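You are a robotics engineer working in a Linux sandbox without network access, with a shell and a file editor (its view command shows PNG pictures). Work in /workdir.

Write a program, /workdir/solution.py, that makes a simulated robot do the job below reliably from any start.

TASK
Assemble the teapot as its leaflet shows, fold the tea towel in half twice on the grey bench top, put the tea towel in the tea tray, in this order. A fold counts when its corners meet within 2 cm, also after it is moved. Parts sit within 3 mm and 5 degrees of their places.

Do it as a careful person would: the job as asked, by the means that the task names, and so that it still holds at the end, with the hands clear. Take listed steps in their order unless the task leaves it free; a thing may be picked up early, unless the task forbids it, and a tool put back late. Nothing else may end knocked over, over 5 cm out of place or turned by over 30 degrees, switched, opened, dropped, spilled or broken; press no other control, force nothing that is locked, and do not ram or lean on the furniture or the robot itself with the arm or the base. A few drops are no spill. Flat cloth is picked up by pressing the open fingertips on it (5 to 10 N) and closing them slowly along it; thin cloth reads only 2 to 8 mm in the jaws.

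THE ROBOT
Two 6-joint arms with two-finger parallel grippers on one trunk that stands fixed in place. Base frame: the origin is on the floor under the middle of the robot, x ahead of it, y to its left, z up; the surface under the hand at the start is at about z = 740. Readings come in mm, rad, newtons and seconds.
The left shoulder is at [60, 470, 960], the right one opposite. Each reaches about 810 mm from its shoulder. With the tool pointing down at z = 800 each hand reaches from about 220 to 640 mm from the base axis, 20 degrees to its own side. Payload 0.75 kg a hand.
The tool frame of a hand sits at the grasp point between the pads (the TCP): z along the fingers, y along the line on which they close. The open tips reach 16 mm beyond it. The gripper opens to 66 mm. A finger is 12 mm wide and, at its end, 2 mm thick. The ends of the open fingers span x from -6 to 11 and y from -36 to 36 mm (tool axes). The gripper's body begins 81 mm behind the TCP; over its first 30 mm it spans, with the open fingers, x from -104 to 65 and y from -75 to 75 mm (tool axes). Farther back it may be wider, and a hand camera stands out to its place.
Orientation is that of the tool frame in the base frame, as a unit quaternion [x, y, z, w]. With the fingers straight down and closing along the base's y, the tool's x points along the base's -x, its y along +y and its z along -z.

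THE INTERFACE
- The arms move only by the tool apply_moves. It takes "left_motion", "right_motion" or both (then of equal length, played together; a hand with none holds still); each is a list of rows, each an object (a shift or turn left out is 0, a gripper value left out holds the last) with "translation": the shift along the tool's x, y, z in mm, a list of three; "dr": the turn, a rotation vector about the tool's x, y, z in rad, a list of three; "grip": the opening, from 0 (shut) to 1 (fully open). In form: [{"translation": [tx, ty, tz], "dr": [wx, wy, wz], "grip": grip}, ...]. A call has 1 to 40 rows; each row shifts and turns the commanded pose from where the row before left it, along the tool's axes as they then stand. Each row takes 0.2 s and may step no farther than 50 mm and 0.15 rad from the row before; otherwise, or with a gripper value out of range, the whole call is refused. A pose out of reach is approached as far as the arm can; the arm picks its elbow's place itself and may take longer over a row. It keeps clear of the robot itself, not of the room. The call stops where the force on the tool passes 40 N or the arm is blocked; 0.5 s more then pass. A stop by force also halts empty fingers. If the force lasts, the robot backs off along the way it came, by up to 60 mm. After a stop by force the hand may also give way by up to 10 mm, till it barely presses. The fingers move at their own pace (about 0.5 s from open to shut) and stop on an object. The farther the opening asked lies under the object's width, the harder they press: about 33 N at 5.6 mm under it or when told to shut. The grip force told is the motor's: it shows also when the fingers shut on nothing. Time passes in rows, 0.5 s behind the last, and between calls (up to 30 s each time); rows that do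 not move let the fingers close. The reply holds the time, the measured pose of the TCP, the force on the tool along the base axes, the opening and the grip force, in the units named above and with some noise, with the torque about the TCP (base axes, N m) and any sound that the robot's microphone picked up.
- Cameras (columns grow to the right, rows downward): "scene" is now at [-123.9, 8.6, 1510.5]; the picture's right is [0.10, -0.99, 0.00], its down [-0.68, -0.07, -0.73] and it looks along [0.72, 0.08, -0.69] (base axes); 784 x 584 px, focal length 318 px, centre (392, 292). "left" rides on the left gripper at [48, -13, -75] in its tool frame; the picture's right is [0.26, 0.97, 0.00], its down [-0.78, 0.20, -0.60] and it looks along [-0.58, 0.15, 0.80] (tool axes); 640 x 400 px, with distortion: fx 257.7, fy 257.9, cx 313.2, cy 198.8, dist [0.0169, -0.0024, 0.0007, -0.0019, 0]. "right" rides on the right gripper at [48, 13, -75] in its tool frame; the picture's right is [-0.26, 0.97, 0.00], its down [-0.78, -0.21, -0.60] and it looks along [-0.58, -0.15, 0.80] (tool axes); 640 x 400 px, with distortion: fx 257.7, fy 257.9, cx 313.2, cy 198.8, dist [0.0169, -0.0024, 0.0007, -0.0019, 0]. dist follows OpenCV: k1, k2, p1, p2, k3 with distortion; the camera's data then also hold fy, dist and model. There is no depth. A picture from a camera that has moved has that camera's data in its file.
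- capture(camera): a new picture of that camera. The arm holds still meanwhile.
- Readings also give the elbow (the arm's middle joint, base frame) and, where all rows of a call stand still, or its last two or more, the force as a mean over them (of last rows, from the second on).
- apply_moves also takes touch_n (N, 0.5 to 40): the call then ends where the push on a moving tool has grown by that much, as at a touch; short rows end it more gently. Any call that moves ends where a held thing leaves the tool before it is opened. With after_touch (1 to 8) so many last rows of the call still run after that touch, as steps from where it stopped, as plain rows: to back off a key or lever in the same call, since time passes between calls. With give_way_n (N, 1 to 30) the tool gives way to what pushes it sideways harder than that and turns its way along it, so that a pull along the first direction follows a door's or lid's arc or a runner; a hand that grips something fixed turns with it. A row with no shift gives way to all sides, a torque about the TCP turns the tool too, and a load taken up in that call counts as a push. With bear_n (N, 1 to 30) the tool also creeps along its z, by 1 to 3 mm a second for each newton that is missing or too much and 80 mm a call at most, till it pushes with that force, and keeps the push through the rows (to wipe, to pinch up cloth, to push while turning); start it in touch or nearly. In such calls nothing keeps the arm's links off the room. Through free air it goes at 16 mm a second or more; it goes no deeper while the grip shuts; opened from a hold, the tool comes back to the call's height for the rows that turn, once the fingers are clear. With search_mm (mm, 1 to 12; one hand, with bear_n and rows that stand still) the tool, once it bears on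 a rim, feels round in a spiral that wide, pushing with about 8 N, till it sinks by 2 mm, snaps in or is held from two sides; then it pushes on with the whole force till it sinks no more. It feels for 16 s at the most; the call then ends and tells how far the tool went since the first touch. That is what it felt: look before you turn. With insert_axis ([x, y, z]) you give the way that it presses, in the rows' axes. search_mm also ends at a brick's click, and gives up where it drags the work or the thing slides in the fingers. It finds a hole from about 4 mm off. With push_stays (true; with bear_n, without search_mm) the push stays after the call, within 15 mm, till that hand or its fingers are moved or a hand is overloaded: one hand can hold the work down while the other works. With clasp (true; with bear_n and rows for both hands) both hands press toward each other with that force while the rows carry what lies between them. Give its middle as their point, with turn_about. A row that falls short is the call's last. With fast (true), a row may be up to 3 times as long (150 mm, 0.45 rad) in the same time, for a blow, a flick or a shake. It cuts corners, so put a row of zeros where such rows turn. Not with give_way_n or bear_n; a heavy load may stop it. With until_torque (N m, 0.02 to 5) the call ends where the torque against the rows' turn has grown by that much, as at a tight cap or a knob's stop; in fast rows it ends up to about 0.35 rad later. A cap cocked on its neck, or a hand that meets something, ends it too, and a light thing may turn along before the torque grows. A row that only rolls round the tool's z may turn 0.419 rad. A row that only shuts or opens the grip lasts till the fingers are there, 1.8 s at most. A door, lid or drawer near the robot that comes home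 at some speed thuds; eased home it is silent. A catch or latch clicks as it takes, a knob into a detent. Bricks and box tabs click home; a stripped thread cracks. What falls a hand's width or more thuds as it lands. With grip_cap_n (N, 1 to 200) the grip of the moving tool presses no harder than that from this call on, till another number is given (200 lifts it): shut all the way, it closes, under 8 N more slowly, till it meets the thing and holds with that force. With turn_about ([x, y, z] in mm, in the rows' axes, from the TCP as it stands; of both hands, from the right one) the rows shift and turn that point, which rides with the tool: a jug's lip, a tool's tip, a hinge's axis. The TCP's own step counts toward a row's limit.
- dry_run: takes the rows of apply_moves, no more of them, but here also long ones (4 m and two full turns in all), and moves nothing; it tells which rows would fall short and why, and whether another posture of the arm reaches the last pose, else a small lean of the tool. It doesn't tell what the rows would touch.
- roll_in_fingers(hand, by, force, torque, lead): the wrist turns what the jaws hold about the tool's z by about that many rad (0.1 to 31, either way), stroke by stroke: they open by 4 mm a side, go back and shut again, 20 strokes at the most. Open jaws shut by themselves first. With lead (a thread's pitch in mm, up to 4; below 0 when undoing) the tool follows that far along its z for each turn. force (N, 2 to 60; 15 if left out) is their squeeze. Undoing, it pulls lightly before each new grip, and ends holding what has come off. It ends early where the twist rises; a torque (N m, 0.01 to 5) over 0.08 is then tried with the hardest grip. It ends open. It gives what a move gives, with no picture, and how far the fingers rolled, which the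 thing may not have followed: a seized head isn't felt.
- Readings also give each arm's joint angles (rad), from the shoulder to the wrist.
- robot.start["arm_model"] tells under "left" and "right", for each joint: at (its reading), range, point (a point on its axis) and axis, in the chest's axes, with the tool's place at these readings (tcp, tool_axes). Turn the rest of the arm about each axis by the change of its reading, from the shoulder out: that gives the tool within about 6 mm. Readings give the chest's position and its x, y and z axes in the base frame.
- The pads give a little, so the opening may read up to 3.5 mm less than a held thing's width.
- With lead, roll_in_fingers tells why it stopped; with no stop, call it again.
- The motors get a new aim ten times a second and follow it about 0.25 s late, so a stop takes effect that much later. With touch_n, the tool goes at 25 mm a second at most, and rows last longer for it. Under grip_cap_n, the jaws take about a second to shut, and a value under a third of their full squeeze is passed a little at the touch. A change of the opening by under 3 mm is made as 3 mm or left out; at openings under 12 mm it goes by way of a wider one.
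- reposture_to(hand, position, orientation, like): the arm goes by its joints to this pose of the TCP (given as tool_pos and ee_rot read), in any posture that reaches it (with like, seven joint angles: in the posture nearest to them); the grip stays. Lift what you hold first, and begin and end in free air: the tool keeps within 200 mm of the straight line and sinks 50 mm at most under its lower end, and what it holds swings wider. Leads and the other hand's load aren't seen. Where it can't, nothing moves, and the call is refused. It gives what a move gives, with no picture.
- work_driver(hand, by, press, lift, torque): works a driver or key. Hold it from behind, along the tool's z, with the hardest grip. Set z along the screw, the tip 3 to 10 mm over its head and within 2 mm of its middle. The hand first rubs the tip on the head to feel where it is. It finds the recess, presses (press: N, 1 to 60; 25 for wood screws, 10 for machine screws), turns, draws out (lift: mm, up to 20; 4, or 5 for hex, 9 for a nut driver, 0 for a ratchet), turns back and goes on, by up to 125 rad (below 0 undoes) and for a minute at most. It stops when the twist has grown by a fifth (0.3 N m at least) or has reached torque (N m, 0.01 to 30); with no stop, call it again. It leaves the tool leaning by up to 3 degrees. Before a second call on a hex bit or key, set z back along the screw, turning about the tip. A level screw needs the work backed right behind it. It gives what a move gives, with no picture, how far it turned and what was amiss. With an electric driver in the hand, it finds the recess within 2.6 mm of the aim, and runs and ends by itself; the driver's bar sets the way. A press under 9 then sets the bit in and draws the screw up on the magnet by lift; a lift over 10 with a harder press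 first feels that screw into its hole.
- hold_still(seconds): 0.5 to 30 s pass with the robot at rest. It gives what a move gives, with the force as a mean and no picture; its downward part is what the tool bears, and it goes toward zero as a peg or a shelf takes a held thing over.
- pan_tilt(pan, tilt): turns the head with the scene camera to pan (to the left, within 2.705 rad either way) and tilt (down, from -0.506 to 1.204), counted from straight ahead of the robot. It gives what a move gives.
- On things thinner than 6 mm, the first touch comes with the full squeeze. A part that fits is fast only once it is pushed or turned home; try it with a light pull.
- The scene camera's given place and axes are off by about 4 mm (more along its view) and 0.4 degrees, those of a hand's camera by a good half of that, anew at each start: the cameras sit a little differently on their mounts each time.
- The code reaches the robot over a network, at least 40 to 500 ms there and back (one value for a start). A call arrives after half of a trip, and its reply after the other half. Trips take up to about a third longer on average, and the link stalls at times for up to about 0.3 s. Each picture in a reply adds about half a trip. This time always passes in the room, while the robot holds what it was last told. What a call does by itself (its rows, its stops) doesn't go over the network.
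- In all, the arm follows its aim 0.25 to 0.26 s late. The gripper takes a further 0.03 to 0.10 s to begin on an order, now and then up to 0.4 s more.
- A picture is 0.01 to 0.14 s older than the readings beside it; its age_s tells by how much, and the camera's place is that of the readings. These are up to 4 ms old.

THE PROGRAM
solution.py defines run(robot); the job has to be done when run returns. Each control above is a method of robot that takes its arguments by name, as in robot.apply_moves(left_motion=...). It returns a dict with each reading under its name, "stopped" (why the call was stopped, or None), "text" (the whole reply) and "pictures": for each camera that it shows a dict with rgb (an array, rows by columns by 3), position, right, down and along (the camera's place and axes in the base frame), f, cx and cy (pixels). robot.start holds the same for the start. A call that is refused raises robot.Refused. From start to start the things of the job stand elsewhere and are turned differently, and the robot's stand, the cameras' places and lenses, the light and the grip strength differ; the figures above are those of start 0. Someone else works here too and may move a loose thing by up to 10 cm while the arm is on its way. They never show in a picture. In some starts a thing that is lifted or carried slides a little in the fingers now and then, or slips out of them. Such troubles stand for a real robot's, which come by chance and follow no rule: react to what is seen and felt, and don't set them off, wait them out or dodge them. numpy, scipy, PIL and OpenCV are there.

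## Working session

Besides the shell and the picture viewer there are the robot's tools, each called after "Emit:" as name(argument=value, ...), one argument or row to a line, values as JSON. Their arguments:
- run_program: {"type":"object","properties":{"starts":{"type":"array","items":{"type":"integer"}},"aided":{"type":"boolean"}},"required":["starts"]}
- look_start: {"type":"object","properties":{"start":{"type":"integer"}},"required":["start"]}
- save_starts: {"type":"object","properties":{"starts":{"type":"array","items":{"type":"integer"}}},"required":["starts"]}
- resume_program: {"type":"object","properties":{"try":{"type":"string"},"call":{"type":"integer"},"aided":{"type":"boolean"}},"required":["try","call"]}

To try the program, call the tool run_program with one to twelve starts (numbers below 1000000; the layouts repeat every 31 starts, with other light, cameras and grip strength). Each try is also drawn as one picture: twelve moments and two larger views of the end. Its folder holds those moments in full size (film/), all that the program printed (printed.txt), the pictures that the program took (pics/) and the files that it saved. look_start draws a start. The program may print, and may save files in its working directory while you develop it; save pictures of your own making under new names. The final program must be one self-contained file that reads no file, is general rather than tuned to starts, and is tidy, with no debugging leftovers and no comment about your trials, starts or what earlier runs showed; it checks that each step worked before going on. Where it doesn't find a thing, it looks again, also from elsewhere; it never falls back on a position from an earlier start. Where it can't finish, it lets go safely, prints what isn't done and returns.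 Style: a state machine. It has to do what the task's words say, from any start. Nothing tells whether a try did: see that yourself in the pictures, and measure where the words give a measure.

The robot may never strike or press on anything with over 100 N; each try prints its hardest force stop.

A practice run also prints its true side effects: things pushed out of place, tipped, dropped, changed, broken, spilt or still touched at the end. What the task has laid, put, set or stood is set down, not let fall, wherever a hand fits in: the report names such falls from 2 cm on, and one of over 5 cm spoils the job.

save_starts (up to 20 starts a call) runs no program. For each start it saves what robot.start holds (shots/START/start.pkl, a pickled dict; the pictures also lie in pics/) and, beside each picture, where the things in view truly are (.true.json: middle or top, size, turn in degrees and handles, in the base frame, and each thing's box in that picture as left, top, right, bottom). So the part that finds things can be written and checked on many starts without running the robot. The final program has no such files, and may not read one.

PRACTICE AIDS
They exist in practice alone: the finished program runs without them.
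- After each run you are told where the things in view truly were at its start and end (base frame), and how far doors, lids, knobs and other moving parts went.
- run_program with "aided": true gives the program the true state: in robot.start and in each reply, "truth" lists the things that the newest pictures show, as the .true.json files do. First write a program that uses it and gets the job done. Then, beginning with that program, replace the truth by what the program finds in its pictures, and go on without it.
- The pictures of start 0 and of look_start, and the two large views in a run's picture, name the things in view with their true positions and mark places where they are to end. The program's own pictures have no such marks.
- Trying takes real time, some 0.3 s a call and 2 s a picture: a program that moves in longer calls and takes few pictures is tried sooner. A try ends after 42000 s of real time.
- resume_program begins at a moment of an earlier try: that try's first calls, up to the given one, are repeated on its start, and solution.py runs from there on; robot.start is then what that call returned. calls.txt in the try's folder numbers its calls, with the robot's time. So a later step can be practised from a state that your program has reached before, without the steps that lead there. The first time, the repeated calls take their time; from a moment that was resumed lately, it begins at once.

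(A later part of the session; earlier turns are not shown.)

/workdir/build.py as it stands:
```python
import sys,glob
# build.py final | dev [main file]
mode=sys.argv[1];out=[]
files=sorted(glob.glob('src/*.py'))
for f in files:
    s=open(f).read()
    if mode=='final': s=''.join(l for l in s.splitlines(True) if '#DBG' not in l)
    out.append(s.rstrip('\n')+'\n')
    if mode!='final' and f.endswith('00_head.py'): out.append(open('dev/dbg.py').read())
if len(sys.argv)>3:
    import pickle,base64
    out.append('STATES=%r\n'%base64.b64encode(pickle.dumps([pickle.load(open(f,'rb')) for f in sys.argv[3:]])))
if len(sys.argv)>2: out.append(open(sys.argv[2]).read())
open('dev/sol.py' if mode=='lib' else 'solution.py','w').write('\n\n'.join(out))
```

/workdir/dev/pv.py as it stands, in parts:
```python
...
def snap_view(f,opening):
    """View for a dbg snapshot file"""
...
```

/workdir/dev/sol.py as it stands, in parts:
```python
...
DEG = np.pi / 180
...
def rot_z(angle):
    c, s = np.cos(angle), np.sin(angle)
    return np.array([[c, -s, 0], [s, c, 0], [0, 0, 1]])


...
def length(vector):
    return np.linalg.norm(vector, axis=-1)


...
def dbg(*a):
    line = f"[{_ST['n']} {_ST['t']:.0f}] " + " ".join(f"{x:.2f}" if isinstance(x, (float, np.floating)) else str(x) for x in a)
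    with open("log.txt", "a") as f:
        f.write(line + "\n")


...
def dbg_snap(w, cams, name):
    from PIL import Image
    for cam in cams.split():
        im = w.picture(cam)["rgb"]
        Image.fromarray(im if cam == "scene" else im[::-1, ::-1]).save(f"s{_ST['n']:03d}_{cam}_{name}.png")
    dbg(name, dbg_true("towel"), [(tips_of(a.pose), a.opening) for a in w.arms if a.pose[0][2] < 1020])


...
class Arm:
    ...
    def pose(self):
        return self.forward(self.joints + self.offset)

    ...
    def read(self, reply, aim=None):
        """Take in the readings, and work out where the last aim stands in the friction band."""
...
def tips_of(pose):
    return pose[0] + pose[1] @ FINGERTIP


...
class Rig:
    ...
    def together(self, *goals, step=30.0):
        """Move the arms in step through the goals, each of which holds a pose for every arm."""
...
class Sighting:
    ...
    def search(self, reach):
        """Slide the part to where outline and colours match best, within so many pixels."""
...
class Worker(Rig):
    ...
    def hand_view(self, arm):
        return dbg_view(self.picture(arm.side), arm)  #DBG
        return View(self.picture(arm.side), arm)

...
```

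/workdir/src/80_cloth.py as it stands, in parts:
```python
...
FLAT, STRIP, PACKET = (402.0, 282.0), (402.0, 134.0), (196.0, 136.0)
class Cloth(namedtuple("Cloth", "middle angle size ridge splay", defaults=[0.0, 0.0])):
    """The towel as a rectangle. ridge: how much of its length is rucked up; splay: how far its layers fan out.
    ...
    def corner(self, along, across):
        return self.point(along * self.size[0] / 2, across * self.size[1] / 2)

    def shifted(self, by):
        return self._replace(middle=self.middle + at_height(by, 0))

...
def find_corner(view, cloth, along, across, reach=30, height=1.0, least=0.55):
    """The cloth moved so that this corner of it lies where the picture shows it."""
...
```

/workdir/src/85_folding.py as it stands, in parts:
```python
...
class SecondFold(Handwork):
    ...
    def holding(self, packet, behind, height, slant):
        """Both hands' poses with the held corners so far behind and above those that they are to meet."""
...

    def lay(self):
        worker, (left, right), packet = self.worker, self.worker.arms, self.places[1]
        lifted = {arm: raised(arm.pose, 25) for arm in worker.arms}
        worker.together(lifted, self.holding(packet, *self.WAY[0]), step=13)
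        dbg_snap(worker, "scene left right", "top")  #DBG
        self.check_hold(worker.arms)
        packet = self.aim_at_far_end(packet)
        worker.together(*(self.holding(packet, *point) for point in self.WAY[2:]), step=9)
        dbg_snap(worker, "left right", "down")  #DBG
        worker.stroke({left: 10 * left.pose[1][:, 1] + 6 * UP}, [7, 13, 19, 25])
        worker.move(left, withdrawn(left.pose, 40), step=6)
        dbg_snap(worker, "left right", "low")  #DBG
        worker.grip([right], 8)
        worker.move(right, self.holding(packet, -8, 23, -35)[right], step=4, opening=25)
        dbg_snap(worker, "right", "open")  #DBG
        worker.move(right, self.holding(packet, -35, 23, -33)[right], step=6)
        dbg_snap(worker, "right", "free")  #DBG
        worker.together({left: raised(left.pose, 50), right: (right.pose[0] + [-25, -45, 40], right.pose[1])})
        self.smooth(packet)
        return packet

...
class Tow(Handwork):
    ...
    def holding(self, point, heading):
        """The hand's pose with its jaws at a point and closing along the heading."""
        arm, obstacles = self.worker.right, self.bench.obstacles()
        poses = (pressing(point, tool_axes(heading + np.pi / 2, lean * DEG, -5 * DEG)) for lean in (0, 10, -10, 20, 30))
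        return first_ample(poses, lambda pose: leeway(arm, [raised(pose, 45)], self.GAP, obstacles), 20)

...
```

```bash
cd /workdir && cat dev/mont.py && python dev/mont.py dev/t1.png 3 0.8 0 runs/095_start335/s44[2367]*.png runs/095_start335/s45[02]*.png runs/095_start332/s*_left_down.png runs/095_start332/s*_right_down.png runs/095_start332/s*_right_free.png
```

```text
import sys,cv2,numpy as np,os
# usage: mont.py out cols scale rot files...
out,cols,sc,rot=sys.argv[1],int(sys.argv[2]),float(sys.argv[3]),int(sys.argv[4])
ims=[]
for f in sys.argv[5:]:
    im=cv2.imread(f)
    if rot and 'scene' not in f: im=im[::-1,::-1].copy()
    if im.shape[1]==784: im=im[100:500,72:712].copy()
    im=cv2.resize(im,(int(640*sc),int(400*sc)),interpolation=cv2.INTER_CUBIC if sc>1 else cv2.INTER_AREA)
    cv2.putText(im,os.path.basename(f)[:-4],(5,15),0,0.5,(0,255,255),1)
    ims.append(im)
while len(ims)%cols: ims.append(ims[0]*0)
cv2.imwrite(out,np.vstack([np.hstack(ims[i:i+cols]) for i in range(0,len(ims),cols)]))
```

View /workdir/dev/t1.png

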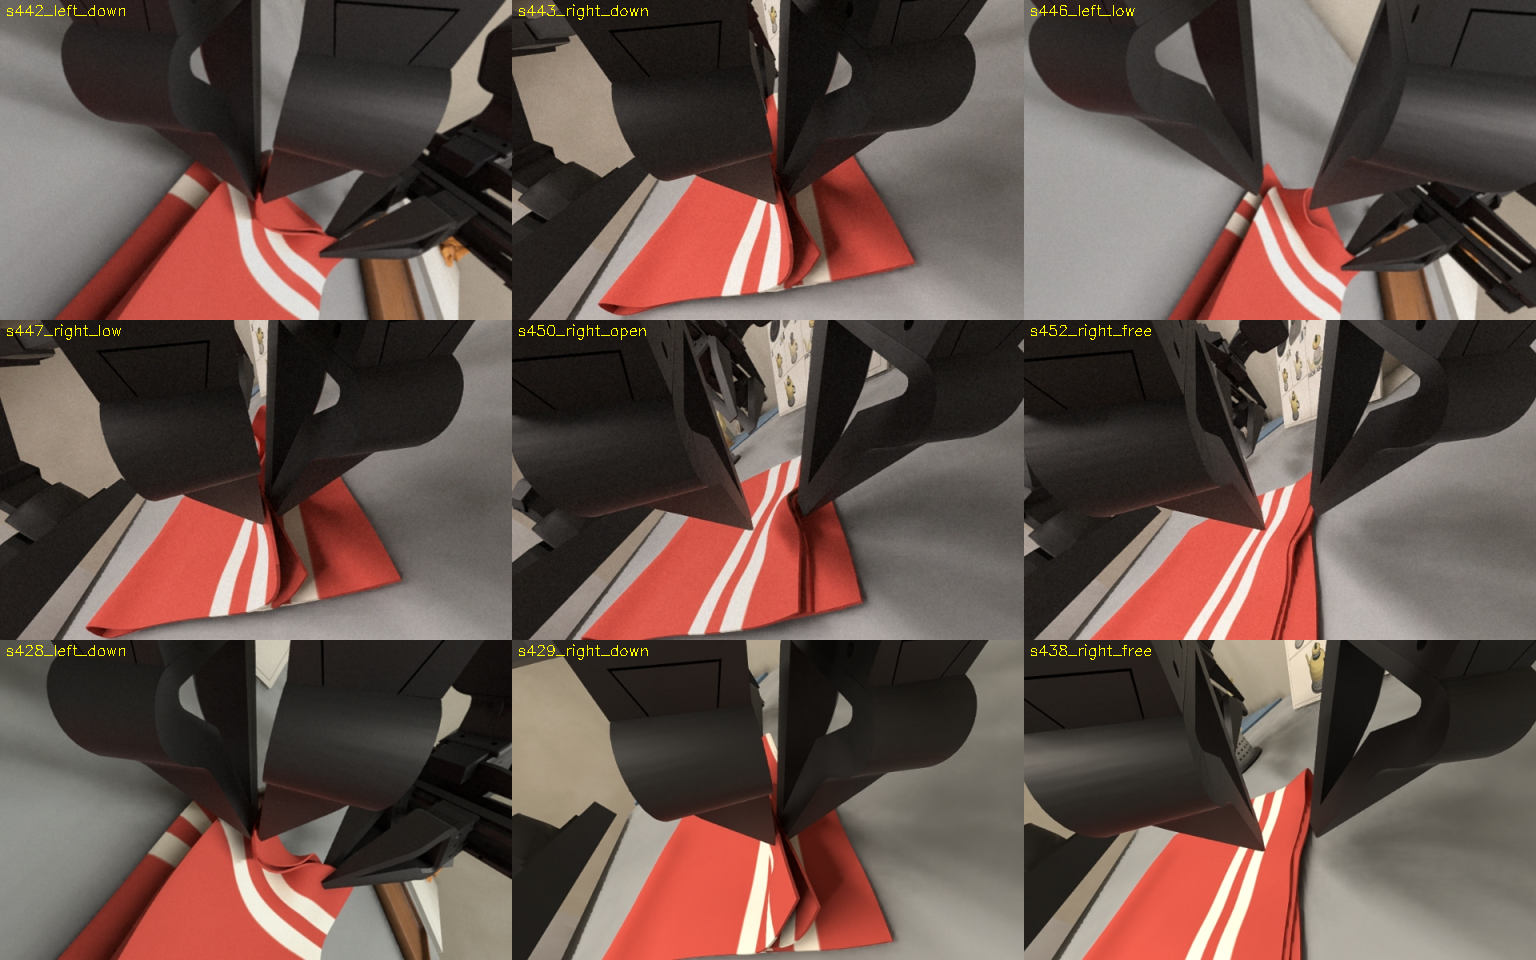

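```bash
cd /workdir && cat dev/even_t.py; cat src/70_worker.py; ls runs/095_start335/pics | tail -30 | tr '\n' ' '
```

```text
from pv import *
import glob,pickle
R=[]
for d in sys.argv[1:]:
    if not os.path.exists(d+'/views.pkl'): continue
    f=open(d+'/views.pkl','rb');out=[]
    while True:
        try: r=pickle.load(f)
        except EOFError: break
        if r['tag']!='check_even': continue
        a=Arm(r['side']);a.joints,a.opening,a.offset,a.shoulder,a.stand,a.mount=r['q'],r['w'],r['offset'],r['shoulder'],r['stand'],r['mount']
        v=View(r['pic'],a);c=np.array(r['truth']['towel']['own_corners'],float)
        cloth=Cloth(at_height(c.mean(0),741),bearing(c[0]+c[1]-c[2]-c[3]),(402,234))
        k=c[2:] if a.sign>0 else c[:2];t=tips_of(a.pose);true=np.sort((k-t)@cloth.across)[::-1]
        try:
            e=np.array([(find_side(v,cloth,-a.sign,s)-t)@cloth.across for s in (1,-1)])
            m=[]
            for s in (1,-1):
                steps = np.mgrid[0:110:2, -32:33].transpose(1, 2, 0);inward = np.array([a.sign * cloth.along, -s * cloth.across])
                red = redness(v, cloth.corner(-a.sign, s) + UP + steps @ inward);m.append(np.mean(np.maximum(red[:, 4:], 0) * np.maximum(-red[:, :-4], 0), axis=0).max())
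            R.append([a.sign,*(e-true),e.mean(),true.mean(),*m])
            if abs(e.mean())>4 or min(m)<0.2: print(d,r['side'],e,true,m)
        except StepFailed as ex: print(d,r['side'],ex)
R=np.array(R)
for s in (1,-1):
    X=R[R[:,0]==s];print(len(X),X.mean(0).round(2),X.std(0).round(2),X.min(0).round(2),X.max(0).round(2),sep='\n')
# ---------------------------------------------------------------- looking and getting about

class Worker(Rig):
    """The robot with its cameras and what it knows of the bench."""

    def __init__(self, robot):
        super().__init__(robot)
        self.bench = Bench()
        self.scene_error = np.zeros(6)
        self.first_scene = None

    def picture(self, camera):
        return self.robot.capture(camera=camera)["pictures"][camera]

    def hand_view(self, arm):
        return dbg_view(self.picture(arm.side), arm)  #DBG
        return View(self.picture(arm.side), arm)

    def overview(self, attempt=0):
        """The bench in the scene camera, with the hands out of the way and the head turned anew at each attempt."""
        self.park(*self.arms)
        self.robot.pan_tilt(pan=(0.05, 0.35, -0.15)[attempt % 3], tilt=0.88)
        view = View(self.picture("scene"))
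        view.correct(self.scene_error)
        self.bench.read_flat_things(view)
        return view

    def travel(self, arm, goal, part=None, load=None, step=35.0):
        others = [hand_points(other.pose, other.opening) for other in self.arms if other is not arm]
        self.follow({arm: route(arm, goal, np.concatenate([self.bench.obstacles(part), *others]), load, step)})

    def park(self, *arms):
        """Take the hands up, back toward their shoulders, and aside."""
        ways = {}
        for arm in arms:
            if not arm.parked:
                point = arm.pose[0]
                out = at_height(point - arm.shoulder, 0)
                high = at_height(arm.shoulder + unit(out) * min(length(out), 430), max(point[2], 1030))
                ways[arm] = [raised(arm.pose, np.clip(1000 - point[2], 0, 120)),
                             *((spot, arm.facing(spot)) for spot in (high, arm.rest))]
        if ways:
            self.together(*in_step(ways), step=40)

    def survey_pictures(self, arm, targets, swing):
        """Pictures of each target from two sides, with the joint angles at which they were taken."""
        shots = []
        for index, target in enumerate(targets):
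            for side, best in ((1, 25), (-1, 50))[::(-1) ** index]:
                heading = bearing(target - arm.shoulder) + side * swing
                for slant in sorted(range(10, 70, 5), key=lambda slant: abs(slant - best - 1)):
                    axes = tool_axes(heading, min(slant - 25, 25) * DEG)
                    eye = at_height(target, 1010) - direction(heading) * (1010 - target[2]) * np.tan(slant * DEG)
                    pose = eye - axes @ arm.mount[0], axes
                    ahead = (eye - arm.shoulder) @ direction(bearing(target - arm.shoulder))
                    if ahead > 160 and arm.reaches(pose) and room(arm, pose, MAX_OPENING, self.bench.obstacles()) > 40:
                        self.travel(arm, pose)
                        shots.append((self.picture(arm.side), arm.joints))
                        break
        self.park(arm)
        return shots

    def feel_bench(self, arm):
        """Touch down lightly at spots far apart; returns the joint angles and the height at each."""
        obstacles = self.bench.obstacles()
        poses = [tips_at(spot, arm.facing(spot)) for spot in self.bench.open_spots(60)]
        poses = [pose for pose in poses if arm.reaches(raised(pose, 60)) and arm.reaches(pose)
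                 and room(arm, pose, MAX_OPENING, obstacles) > 20]
        touches, visited = [], [arm.shoulder * [1, 2, 1]]
        for _ in range(min(4, len(poses))):
            pose = max(poses, key=lambda pose: length(pose[0] - visited).min())
            self.travel(arm, raised(pose, 30))
            self.move(arm, raised(pose, 5), step=5)
            self.press([arm], 8)
            dbg("touch", arm.side, tips_of(pose), tips_of(arm.pose) - tips_of(pose), arm.force)  #DBG
            touches.append((arm, arm.joints, tips_of(pose)[2]))
            visited.append(pose[0])
            self.move(arm, raised(pose, 30), step=10)
        self.park(arm)
        return touches

    def survey(self, attempt):
        """Find everything, and calibrate both arms on the parts."""
        self.grip(self.arms, MAX_OPENING)
        bench, scene = self.bench, self.overview(attempt)
        if any(outline is None for outline in (bench.towel, bench.tray, bench.leaflet)):
            raise StepFailed("the tea towel, the tea tray or the leaflet is not to be seen")
        found = [bench.scan(scene, part) for part in PARTS]
        missing = [s.part.name for s in found if s.merit < GOOD_MATCH]
        if missing:
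            raise StepFailed("not to be seen: " + ", ".join(missing))
        bench.feet = {s.part: s.foot for s in found}
        bench.handle = handle_bearing(scene, bench.feet[TEAPOT])
        views = []
        for arm in self.arms:
            targets = sorted(bench.feet.values(), key=lambda foot: length(foot - arm.shoulder))[:3 + attempt]
            shots = self.survey_pictures(arm, targets, (35 - 20 * attempt) * DEG)
            if len(shots) < 3:
                raise StepFailed(f"too few places for the {arm.side} hand to look from")
            calibrate_mount(arm, [picture for picture, _ in shots])
            views += [View(picture, arm, joints) for picture, joints in shots]
        calibration = Calibration(self.arms, scene, found)
        calibration.add_views(views)
        for arm in self.arms:
            calibration.touches += self.feel_bench(arm)
        calibration.adjust()
        dbg("cal", [(a.offset / DEG, a.shoulder - a.given_shoulder, rotvec(a.stand) / DEG) for a in self.arms], np.array([tips_of(a.forward(q + a.offset))[2] - z for a, q, z in calibration.touches]))  #DBG
        bench.feet, self.scene_error, self.first_scene = calibration.feet, scene.error, scene
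        bench.read_flat_things(scene)
        dbg("handle", bench.handle / DEG - 360, [(p.name, f[:2]) for p, f in bench.feet.items()])  #DBG


510_scene.json 510_scene.png 511_scene.json 511_scene.png 525_scene.json 525_scene.png 526_scene.json 526_scene.png 528_right.json 528_right.png 530_right.json 530_right.png 539_right.json 539_right.png 541_right.json 541_right.png 543_scene.json 543_scene.png 544_right.json 544_right.png 546_right.json 546_right.png 549_right.json 549_right.png 552_scene.json 552_scene.png 553_scene.json 553_scene.png 555_scene.json 555_scene.png 
```

```bash
cd /workdir && cat runs/095_start335/pics/541_right.json; cat dev/pv.py | head -30; ls runs/095_start335/pics | grep png | sed -n '50,100p' | tr '\n' ' '; ls runs/095_start335/*.pkl | tail -8
```

```text
{"position": [316.6, -66.9, 862.6], "right": [0.6107, 0.7887, 0.0712], "down": [0.6163, -0.5298, 0.5827], "along": [0.4972, -0.312, -0.8095], "f": 257.7, "cx": 313.2, "cy": 198.8, "fy": 257.9, "dist": [0.0169, -0.0024, 0.0007, -0.0019, 0], "model": "radial", "age_s": 0.026}from sv import *
import os
GIVEN={'left':([48,-13,-75],[[0.26,0.97,0],[-0.78,0.20,-0.60],[-0.58,0.15,0.80]]),'right':([48,13,-75],[[-0.26,0.97,0],[-0.78,-0.21,-0.60],[-0.58,-0.15,0.80]])}
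S0=pickle.load(open('/workdir/shots/0/start.pkl','rb'))
for side in GIVEN:
    R=Rotation.from_quat(S0[side+'_ee_rot']).as_matrix();p=S0['pictures'][side]
    GIVEN[side]=(np.array(p['position'])-S0[side+'_tool_pos'])@R,R.T@rot(rotvec(np.column_stack([p[k] for k in('right','down','along')])))
def snap_view(f,opening):
    """View for a dbg snapshot file"""
    d=os.path.dirname(f);side=f.split('_')[-2];im=np.array(Image.open(f))[::-1,::-1];n=int(os.path.basename(f)[1:4])
    for g in sorted(glob.glob(d+f'/pics/*_{side}.png'))[::-1]:
        if np.array_equal(np.array(Image.open(g).convert('RGB')),im): break
    else: raise KeyError(f)
    j=json.load(open(g[:-3]+'json'));j['rgb']=np.ascontiguousarray(im)
    a=Arm(side);s=first_state(d)['arms'][side=='right'];vars(a).update(s)
    R=rot(rotvec(np.column_stack([j[k] for k in('right','down','along')])))@GIVEN[side][1].T;p=np.array(j['position'])-R@GIVEN[side][0]
    a.joints=a.angles(p-a.given_shoulder,R);a.opening=opening
    return View(j,a)
334_left.png 337_left.png 344_left.png 351_left.png 356_right.png 366_right.png 368_right.png 378_left.png 388_left.png 391_left.png 393_left.png 403_left.png 406_scene.png 407_scene.png 409_left.png 411_left.png 412_right.png 414_right.png 424_left.png 425_right.png 426_left.png 427_right.png 430_left.png 431_right.png 434_left.png 435_right.png 440_scene.png 441_scene.png 456_scene.png 457_scene.png 459_left.png 461_left.png 474_right.png 475_right.png 478_right.png 482_left.png 483_right.png 485_scene.png 486_left.png 487_right.png 489_right.png 490_right.png 492_left.png 493_right.png 496_left.png 497_right.png 500_right.png 502_right.png 506_right.png 510_scene.png 511_scene.png runs/095_start335/state433.pkl
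runs/095_start335/state456.pkl
runs/095_start335/state460.pkl
runs/095_start335/state471.pkl
runs/095_start335/state475.pkl
runs/095_start335/state498.pkl
runs/095_start335/state502.pkl
runs/095_start335/views.pkl
```

```bash
cd /workdir && python build.py lib && cat > dev/down_t.py <<'E'
from pv import *
import re
R=[]
for d in sys.argv[1:]:
    fs=sorted(glob.glob(d+'/s*_right_down.png'))
    if not fs: continue
    L=open(d+'/log.txt').read().split('\n')
    ang=[float(m[1]) for l in L if (m:=re.search(r'fold place \S+ \[.*?\] \[.*?\] (\S+)',l))][-1]
    C=lambda tag:np.array(eval(re.search(r'TRUE (\[\[.*?\]\])',[l for l in L if re.match(r'\[\d+ \d+\] '+tag+' TRUE',l)][-1])[1]),float)
    seen=np.array([m[1].split() for l in L if (m:=re.search(r'corner 1 -1 \S+ \[(.*?)\]',l))][-1],float)
    v=snap_view(fs[-1],2.4)
    p=Cloth(np.zeros(3)+[0,0,741],ang*DEG,PACKET);p=p.shifted(seen-p.corner(1,-1))
    c,f=C('down'),C('free');Rz=rot_z(p.angle);M=[]
    import sol
    sol.dbg_corner=lambda merit,*a:M.append(merit)
    k=find_corner(v,p,1,-1,20,least=0).corner(1,-1)
    tip=tips_of(v.arm.pose)
    R.append([M[-1],*((seen-c[1])@Rz)[:2],*((k-c[1])@Rz)[:2],*((c[0]-c[1])@Rz)[:2],*((tip-k)@Rz),*((f[2]-f[1])@Rz)[:2]])
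    print(d[5:],np.round(R[-1],2))
R=np.array(R);print(R.mean(0).round(2),R.std(0).round(2),sep='\n')
E
PYTHONPATH=dev python dev/down_t.py runs/095_* runs/079_* runs/078_*
```

```text
Traceback (most recent call last):
  File "/workdir/dev/down_t.py", line 1, in <module>
    from pv import *
  File "/workdir/dev/pv.py", line 1, in <module>
    from sv import *
  File "/workdir/dev/sv.py", line 2, in <module>
    from hv import *
  File "/workdir/dev/hv.py", line 2, in <module>
    import sol,glob,json,re,pickle;from sol import *
    ^^^^^^^^^^^^^^^^^^^^^^^^^^^^^^
  File "/workdir/dev/sol.py", line 11, in <module>
    import cv2
ModuleNotFoundError: No module named 'cv2'
```

```bash
cd /workdir && python dev/down_t.py runs/095_* runs/079_* runs/078_*
```

```text
095_start1001 [  0.9   6.6  -1.6   5.6  -0.6   6.4   0.1 -32.8  38.9  28.3   1.7  -5.1]
095_start1008 [  0.9   7.3  -1.4   6.3  -0.4   6.4  -0.4 -33.   33.2  29.2   0.2  -7.2]
095_start1013 [  0.7   4.9   0.2   2.9   2.2   6.8  -1.8 -31.3  37.   39.1  11.    2.9]
095_start1015 [  0.9   5.2   3.    5.2   3.    5.6  -1.  -30.9  37.5  28.4   1.4  -0.2]
095_start1018 [  0.9   6.1  -1.    6.1  -1.    5.3  -2.4 -32.5  37.5  26.6   8.4  -5.1]
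095_start1023 [  0.7   6.   -1.    4.    8.    5.8  -0.6 -29.6  34.3  38.2   3.6  -0.5]
095_start330 [  0.8   7.   -0.1   5.   -0.1   5.6  -1.  -30.9  41.7  28.9   0.3  -2.2]
095_start331 [  0.7   5.2  -0.1   4.2  10.9   6.8  -1.8 -34.4  31.3  42.1   2.7  -0.7]
095_start332 [  0.8   7.4  -3.2   5.4  -3.2   6.1  -1.8 -28.8  41.5  30.4  -0.7  -4.2]
095_start333 [  0.9   6.2  -1.5   4.2  -2.5   6.1  -1.8 -30.3  37.   26.6   2.5  -1.9]
095_start334 [  0.8   8.2  -1.7   6.2  -0.7   7.   -1.2 -29.   43.5  30.8   4.5  -3. ]
095_start335 [  0.9   0.1  -1.6   5.1  -1.6   6.8  -1.8 -41.4  36.1  21.1 -12.8  -3.9]
079_start306 [  0.9   7.2  -5.6   7.2  -4.6   4.8  -5.2 -27.6  37.4  30.    9.8  -5.3]
079_start307 [  0.9   6.6  -2.2   5.6  -2.2   4.5  -3.  -30.2  37.2  32.    0.1  -3.6]
079_start308 [  0.9   6.8  -0.3   5.8  -0.3   7.2   0.2 -38.6  36.3  29.5  -1.8  -6.1]
079_start309 [  0.9   3.5  -2.2   3.5  -2.2   6.4  -0.4 -39.3  36.   27.   -6.2  -6.8]
079_start310 [  0.8   7.5  -2.8   6.5  -0.8   5.7  -2.8 -30.7  36.2  37.    5.2  -4.2]
079_start311 [  0.8   9.   -1.8   9.   -3.8   8.7  -3.1 -36.6  41.1  32.2   2.1   2.4]
079_start312 [  0.9   0.2  -1.5   0.2  -0.5   2.5  -1.9 -34.6  32.9  30.2  -7.3  -8.8]
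079_start313 [  0.9   4.6  -1.3   3.6  -1.3   3.9  -2.1 -30.5  34.   29.9   0.4  -5.8]
079_start314 [  0.9   3.4  -4.2   2.4  -4.2   1.5  -3.9 -34.2  38.   32.4  -1.1  -2. ]
079_start320 [  0.9   5.8   1.1   4.8   1.1   4.8  -1.6 -34.6  33.8  30.9   0.7  -4.4]
079_start321 [  0.8   6.3  -4.1   5.3  -3.1   5.2  -4.2 -34.3  37.3  36.5  -1.4  -4. ]
079_start322 [  0.8   5.5  -2.    3.5  -2.    5.1  -2.8 -37.6  37.3  35.5  -2.2  -0.1]
078_start294 [  0.7   6.5  -0.5   6.5  -1.5   5.3  -2.4 -31.3  38.   24.    1.1  -1.6]
078_start295 [  0.9   6.7  -2.5   4.7  -1.5   6.1  -1.8 -32.6  29.1  28.6   0.2  -7.2]
078_start296 [  0.9   7.5  -1.8   5.5  -1.8   5.5  -1.5 -31.8  34.6  29.4   3.   -5.2]
078_start297 [  0.8   7.5  -3.3   6.5  -3.3   7.   -1.2 -29.4  43.4  30.2   2.8  -0.5]
078_start298 [  0.9   6.6   1.    6.6  -0.    7.8  -0.7 -29.7  34.8  29.    4.8  -1.6]
078_start299 [  0.9   7.   -1.7   6.   -0.7   6.1  -1.8 -29.6  33.8  27.6   3.7  -3.5]
078_start300 [  0.9   6.1  -0.    5.1   1.    5.3  -1.9 -33.4  30.6  35.2  -0.7 -10.3]
078_start301 [  0.8   4.1  -5.    4.1  -5.    7.5  -2.  -39.5  40.4  29.6  -4.1  -2.9]
078_start302 [  0.9   7.    0.7   5.    0.7   5.6  -1.  -27.1  36.   28.6   9.2  -0.9]
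078_start303 [  0.9   7.   -2.5   6.   -1.4   5.6  -1.  -29.6  35.2  24.9   0.9  -3. ]
078_start304 [  1.    4.3  -2.3   2.4  -1.3   2.4  -2.1 -30.9  37.   28.6  -2.3  -6. ]
078_start305 [  0.9   5.6  -1.7   4.6  -1.7   4.8  -1.6 -32.2  36.1  29.9  -1.3  -3.4]
[  0.9   5.9  -1.6   5.   -0.7   5.7  -1.8 -32.5  36.6  30.5   1.1  -3.5]
[0.1 1.9 1.7 1.6 3.  1.4 1.1 3.4 3.2 4.2 4.6 2.8]
```

```bash
cd /workdir && python - <<'E'
f='src/85_folding.py';s=open(f).read()
s=s.replace('''    def lay(self):
''','''    def align(self, packet):
        """Look at the far end from close by, and correct the hands if it has shifted or they have strayed."""
        worker, right = self.worker, self.worker.right
        with suppress(StepFailed):
            seen = find_corner(worker.hand_view(right), packet, 1, -1, 12, least=0.65)
            packet = packet.shifted((seen.middle - packet.middle) @ packet.along * packet.along)
        poses = self.holding(packet, *self.WAY[-1])
        for _ in range(3):
            dbg("align", (right.pose[0] - poses[right][0]) @ rot_z(packet.angle))  #DBG
            if length(right.pose[0] - poses[right][0]) > 6:
                worker.together(poses, step=5)
        return packet

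    def lay(self):
''')
s=s.replace('''        dbg_snap(worker, "left right", "down")  #DBG
''','''        packet = self.align(packet)
        dbg_snap(worker, "left right", "down")  #DBG
''')
open(f,'w').write(s)
E
ls runs/095_start335/state40*; grep -n "STATE" runs/095_start335/log.txt | tail -12; sh dev/mk.sh "" runs/095_start335/state404.pkl
```

```text
runs/095_start335/state404.pkl
runs/095_start335/state408.pkl
197:[359 846] STATE fold_once
210:[388 918] STATE look_at_towel
219:[392 927] STATE slide_towel
224:[404 968] STATE look_at_towel
232:[408 978] STATE take_end
245:[433 1040] STATE fold_again
260:[456 1095] STATE look_at_towel
267:[460 1104] STATE slide_towel
272:[471 1144] STATE look_at_towel
279:[475 1153] STATE put_in_tray
288:[498 1208] STATE look_at_towel
296:[502 1216] STATE check_result
```

Emit:
resume_program(
  try="095_start335",
  call=404,
  aided=true,
)

```text
start 335: the program ran to its end; ended at 1261 s after 115 calls; force stops 0; side effects: none; picture: runs/096_start335/film.png
truly, at the start (base frame, mm): teapot warmer base middle [428.0, 413.0, 746.0], turned -87.0 degrees; candle dish middle [589.0, -254.0, 746.0], turned -119.0 degrees; tealight middle [590.0, -155.0, 748.0], turned 68.0 degrees; warmer ring middle [579.0, 463.0, 762.0], turned 78.0 degrees; enamel teapot middle [278.0, 435.0, 786.0], turned -85.0 degrees; tea strainer middle [454.0, 564.0, 773.0], turned -144.0 degrees; teapot lid middle [713.0, -420.0, 756.0], turned 56.0 degrees; tea towel middle [439.0, 104.0, 741.0], its own corners [[289.0, -99.0, 741.0], [570.0, -104.0, 741.0], [582.0, 299.0, 741.0], [301.0, 303.0, 743.0]], 100% lying open; grey bench top top [550.0, 100.0, 740.0], turned -90.0 degrees; tray top [373.0, -267.0, 746.0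], turned -100.0 degrees; teapot leaflet middle [766.0, 300.0, 873.0], turned -88.0 degrees
truly, at the end (base frame, mm): teapot warmer base middle [428.0, 413.0, 746.0], turned -87.0 degrees; warmer ring middle [428.0, 413.0, 768.0], turned 71.0 degrees; enamel teapot middle [427.0, 413.0, 831.0], turned 179.0 degrees; tea strainer middle [427.0, 413.0, 855.0], turned -166.0 degrees; teapot lid middle [426.0, 414.0, 897.0], turned 154.0 degrees; tea towel middle [381.0, -263.0, 750.0], its own corners [[305.0, -168.0, 748.0], [311.0, -169.0, 747.0], [308.0, -180.0, 752.0], [305.0, -175.0, 750.0]], 27% lying open; grey bench top top [550.0, 100.0, 740.0], turned -90.0 degrees; tray top [373.0, -267.0, 746.0], turned -100.0 degrees
All done.
```

```bash
cd /workdir && cut -c1-300 runs/096_start335/log.txt | grep -v "tray\|leaflet" | sed -n 1,50p
```

```text
[0 968] STATE look_at_towel
[0 968]    close 99 obst 109.96 [('left', 3, array([-54.7,  62.9,  20.2,   5.4,  88.9, -36.6]))]
[3 978] towel [598.  -31.5 742. ] 148.70 0.30
[4 978] see TRUE [[700, -259, 743], [694, -255, 741], [355, -49, 741], [358, -57, 746]] top 754.0 sides [397 134 403 139] open 0.53 d01 7 d23 10 d03 397 d12 397 d02 404 d13 390 {} []
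[4 978] around teapot 0.72 [423.6 412.3 785. ] 0.00 62.42 TRUE [427.0, 413.0, 831.0] z [785.0, 877.0] tilt 0 yaw 179.0
[4 978] SEE [556.6 -93. ] 148.82 [147.9 407.9] 0.89
[4 978] fold place 16.32 [557.6 -96.7 741. ] [390.   0. 741.] -30.00 32.20 40.36
[4 978] STATE take_end
[8 989] corner -1 1 0.91 [417.5  73.  741. ] moved [-1.9  4.6] 0.00 true-seen []
[15 1003] pressed [(array([ 1.4, -2. , -0.5]), array([-0.4,  0.9,  7.5]))]
[17 1014] shut [5.0] TRUE [[699, -259, 743], [693, -255, 741], [356, -35, 741], [358, -43, 746]] top 757.0 sides [397 114 409 138] open 0.53 d01 7 d23 10 d03 404 d12 402 d02 410 d13 396 {}
[18 1019]    off {'left': array([ 2.1,  7.4, -9.3])}
[22 1029] tent TRUE [[693, -248, 743], [687, -245, 741], [343, -36, 741], [346, -42, 743]] top 829.0 sides [391 131 409 138] open 0.49 d01 7 d23 7 d03 404 d12 403 d02 409 d13 397 {} [(array([410.7,  26.9, 813. ]), 2.4), (array([336.4, -49.6, 801.7]), 43.8)]
[23 1029]    close 13.56 obst 16.41 []
[24 1039] corner -1 -1 0.73 [334.4 -39.2 741. ] moved [-13.7   2.5] 0.00 true-seen [[10.0, 3.9, 0.0], [14.3, 0.7, 2.0]]
[24 1039] bite [39.1 37.5]
[25 1039] under TRUE [[693, -248, 743], [687, -244, 741], [345, -41, 741], [347, -46, 743]] top 829.0 sides [390 133 404 139] open 0.49 d01 7 d23 6 d03 401 d12 398 d02 405 d13 393 {} [(array([410.6,  26.9, 813. ]), 2.4), (array([387.3, -27.3, 756.1]), 43.8)]
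[28 1047] shut [2.6] TRUE [[683, -248, 743], [678, -245, 741], [351, -29, 764], [355, -37, 766]] top 796.0 sides [377 119 398 138] open 0.51 d01 6 d23 9 d03 391 d12 393 d02 398 d13 385 {}
[30 1047] scooped TRUE [[683, -248, 743], [678, -245, 741], [351, -29, 764], [355, -37, 766]] top 796.0 sides [377 119 398 138] open 0.51 d01 6 d23 9 d03 391 d12 393 d02 398 d13 385 {} [(array([427.5,  51.7, 779. ]), 2.4), (array([381.1, -14.6, 756.4]), 2.6)]
[30 1047] STATE fold_again
[30 1047]    close 12.84 obst 36.64 []
[31 1055]    off {'right': array([ -3.3,   4. , -11.5])}
[34 1055] top TRUE [[456, -95, 743], [452, -91, 741], [232, 28, 956], [242, 22, 949]] top 970.0 sides [344 123 325 139] open 0.34 d01 6 d23 14 d03 319 d12 330 d02 333 d13 316 {} [(array([286.8, 119.9, 957. ]), 2.4), (array([244.8,  56.9, 939.4]), 2.6)]
[36 1061] near TRUE [[456, -95, 743], [451, -91, 741], [289, -6, 923], [296, -11, 918]] top 933.0 sides [185 144 229 139] open 0.29 d01 7 d23 10 d03 252 d12 258 d02 261 d13 249 {} [(array([342.6,  90.8, 920.9]), 2.4), (array([303.8,  22.7, 906.7]), 2.6)]
[37 1061] corner 1 -1 0.92 [453.8 -93.4 741. ] moved [13.  14.5] 0.00 true-seen [[2.7, -0.3, 2.0], [-3.7, 0.7, 0.0]]
[37 1061] more 8.70
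[39 1070] corner 1 -1 0.93 [456.1 -93.4 741. ] moved [2.2 0. ] 0.00 true-seen [[0.6, -1.5, 2.0], [-5.6, -0.0, 0.0], [-18.1, 5.0, 40.0], [-12.2, 6.8, 28.0]]
[39 1070] align [-0.6 -4.2 -5.3]
[40 1073] align [ 0.4 -1.2 -2.1]
[40 1073] align [ 0.4 -1.2 -2.1]
[42 1073] down TRUE [[456, -95, 743], [451, -91, 741], [446, -80, 782], [452, -80, 772]] top 792.0 sides [181 142 200 139] open 0.27 d01 7 d23 12 d03 33 d12 43 d02 43 d13 33 {} [(array([481.2,  26.3, 780.6]), 2.4), (array([446.8, -43.6, 771.4]), 2.6)]
[46 1080] low TRUE [[456, -95, 743], [451, -91, 741], [446, -80, 782], [452, -80, 772]] top 792.0 sides [181 142 201 139] open 0.27 d01 7 d23 12 d03 33 d12 43 d02 43 d13 33 {} [(array([495.9,  59.5, 805.4]), 24.8), (array([446.8, -43.6, 771.4]), 2.6)]
[49 1088] open TRUE [[456, -95, 743], [451, -91, 741], [455, -90, 751], [456, -90, 744]] top 765.0 sides [199 142 201 134] open 0.28 d01 7 d23 7 d03 5 d12 11 d02 9 d13 6 {} [(array([495.9,  59.5, 805.5]), 24.8), (array([462.7, -49.4, 770.2]), 25.1)]
[51 1091] free TRUE [[456, -95, 743], [451, -91, 741], [455, -90, 746], [456, -91, 744]] top 762.0 sides [199 142 201 134] open 0.28 d01 7 d23 2 d03 4 d12 6 d02 6 d13 6 {} [(array([495.9,  59.5, 805.5]), 24.8), (array([484.8, -60.2, 769.6]), 25.1)]
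[52 1094] smooth 46.76
[55 1104] smoothed TRUE [[456, -95, 743], [451, -91, 741], [455, -90, 746], [456, -91, 744]] top 762.0 sides [199 142 201 134] open 0.28 d01 7 d23 2 d03 4 d12 6 d02 6 d13 6 {} [(array([497.3,  59.5, 857.8]), 24.8), (array([465. , -93.1, 794.4]), 0.0)]
[55 1104] STATE look_at_towel
[58 1113] towel [299.5 -54.  742. ] 51.30 0.34
[59 1113] see TRUE [[456, -95, 743], [451, -91, 741], [455, -90, 746], [456, -91, 744]] top 762.0 sides [199 142 201 134] open 0.28 d01 7 d23 2 d03 4 d12 6 d02 6 d13 6 {} []
[59 1113] around teapot 0.73 [423.5 412.2 785. ] 0.00 55.37 TRUE [427.0, 413.0, 831.0] z [785.0, 877.0] tilt 0 yaw 179.0
[59 1113] SEE [416.7  17.6] 142.93 [150.4 205.2] 0.89
[59 1113] STATE slide_towel
[59 1113] slide [('right', 18)] 18 [387.7  -5.5 741. ] 104.36 39.10
[66 1135] pressed [(array([1.1, 2.3, 1.5]), array([-2.6, -3.8,  7.7]))]
[68 1148] slid [(array([-2.5, -1.7, 10.1]), array([5.1, 2.8, 2.2]))]
[69 1150]    off {'right': array([ -0.6,  -4. , -12.1])}
[69 1150] STATE look_at_towel
[72 1160] towel [266.5  58.5 742. ] -5.35 0.35
[73 1160] see TRUE [[477, 88, 743], [476, 83, 741], [467, 86, 746], [470, 88, 744]] top 760.0 sides [147 181 140 201] open 0.27 d01 5 d23 4 d03 7 d12 11 d02 11 d13 8 {} []
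[73 1160] around teapot 0.72 [423.6 412.3 785. ] 0.00 54.23 TRUE [427.0, 413.0, 831.0] z [785.0, 877.0] tilt 0 yaw 179.0
```

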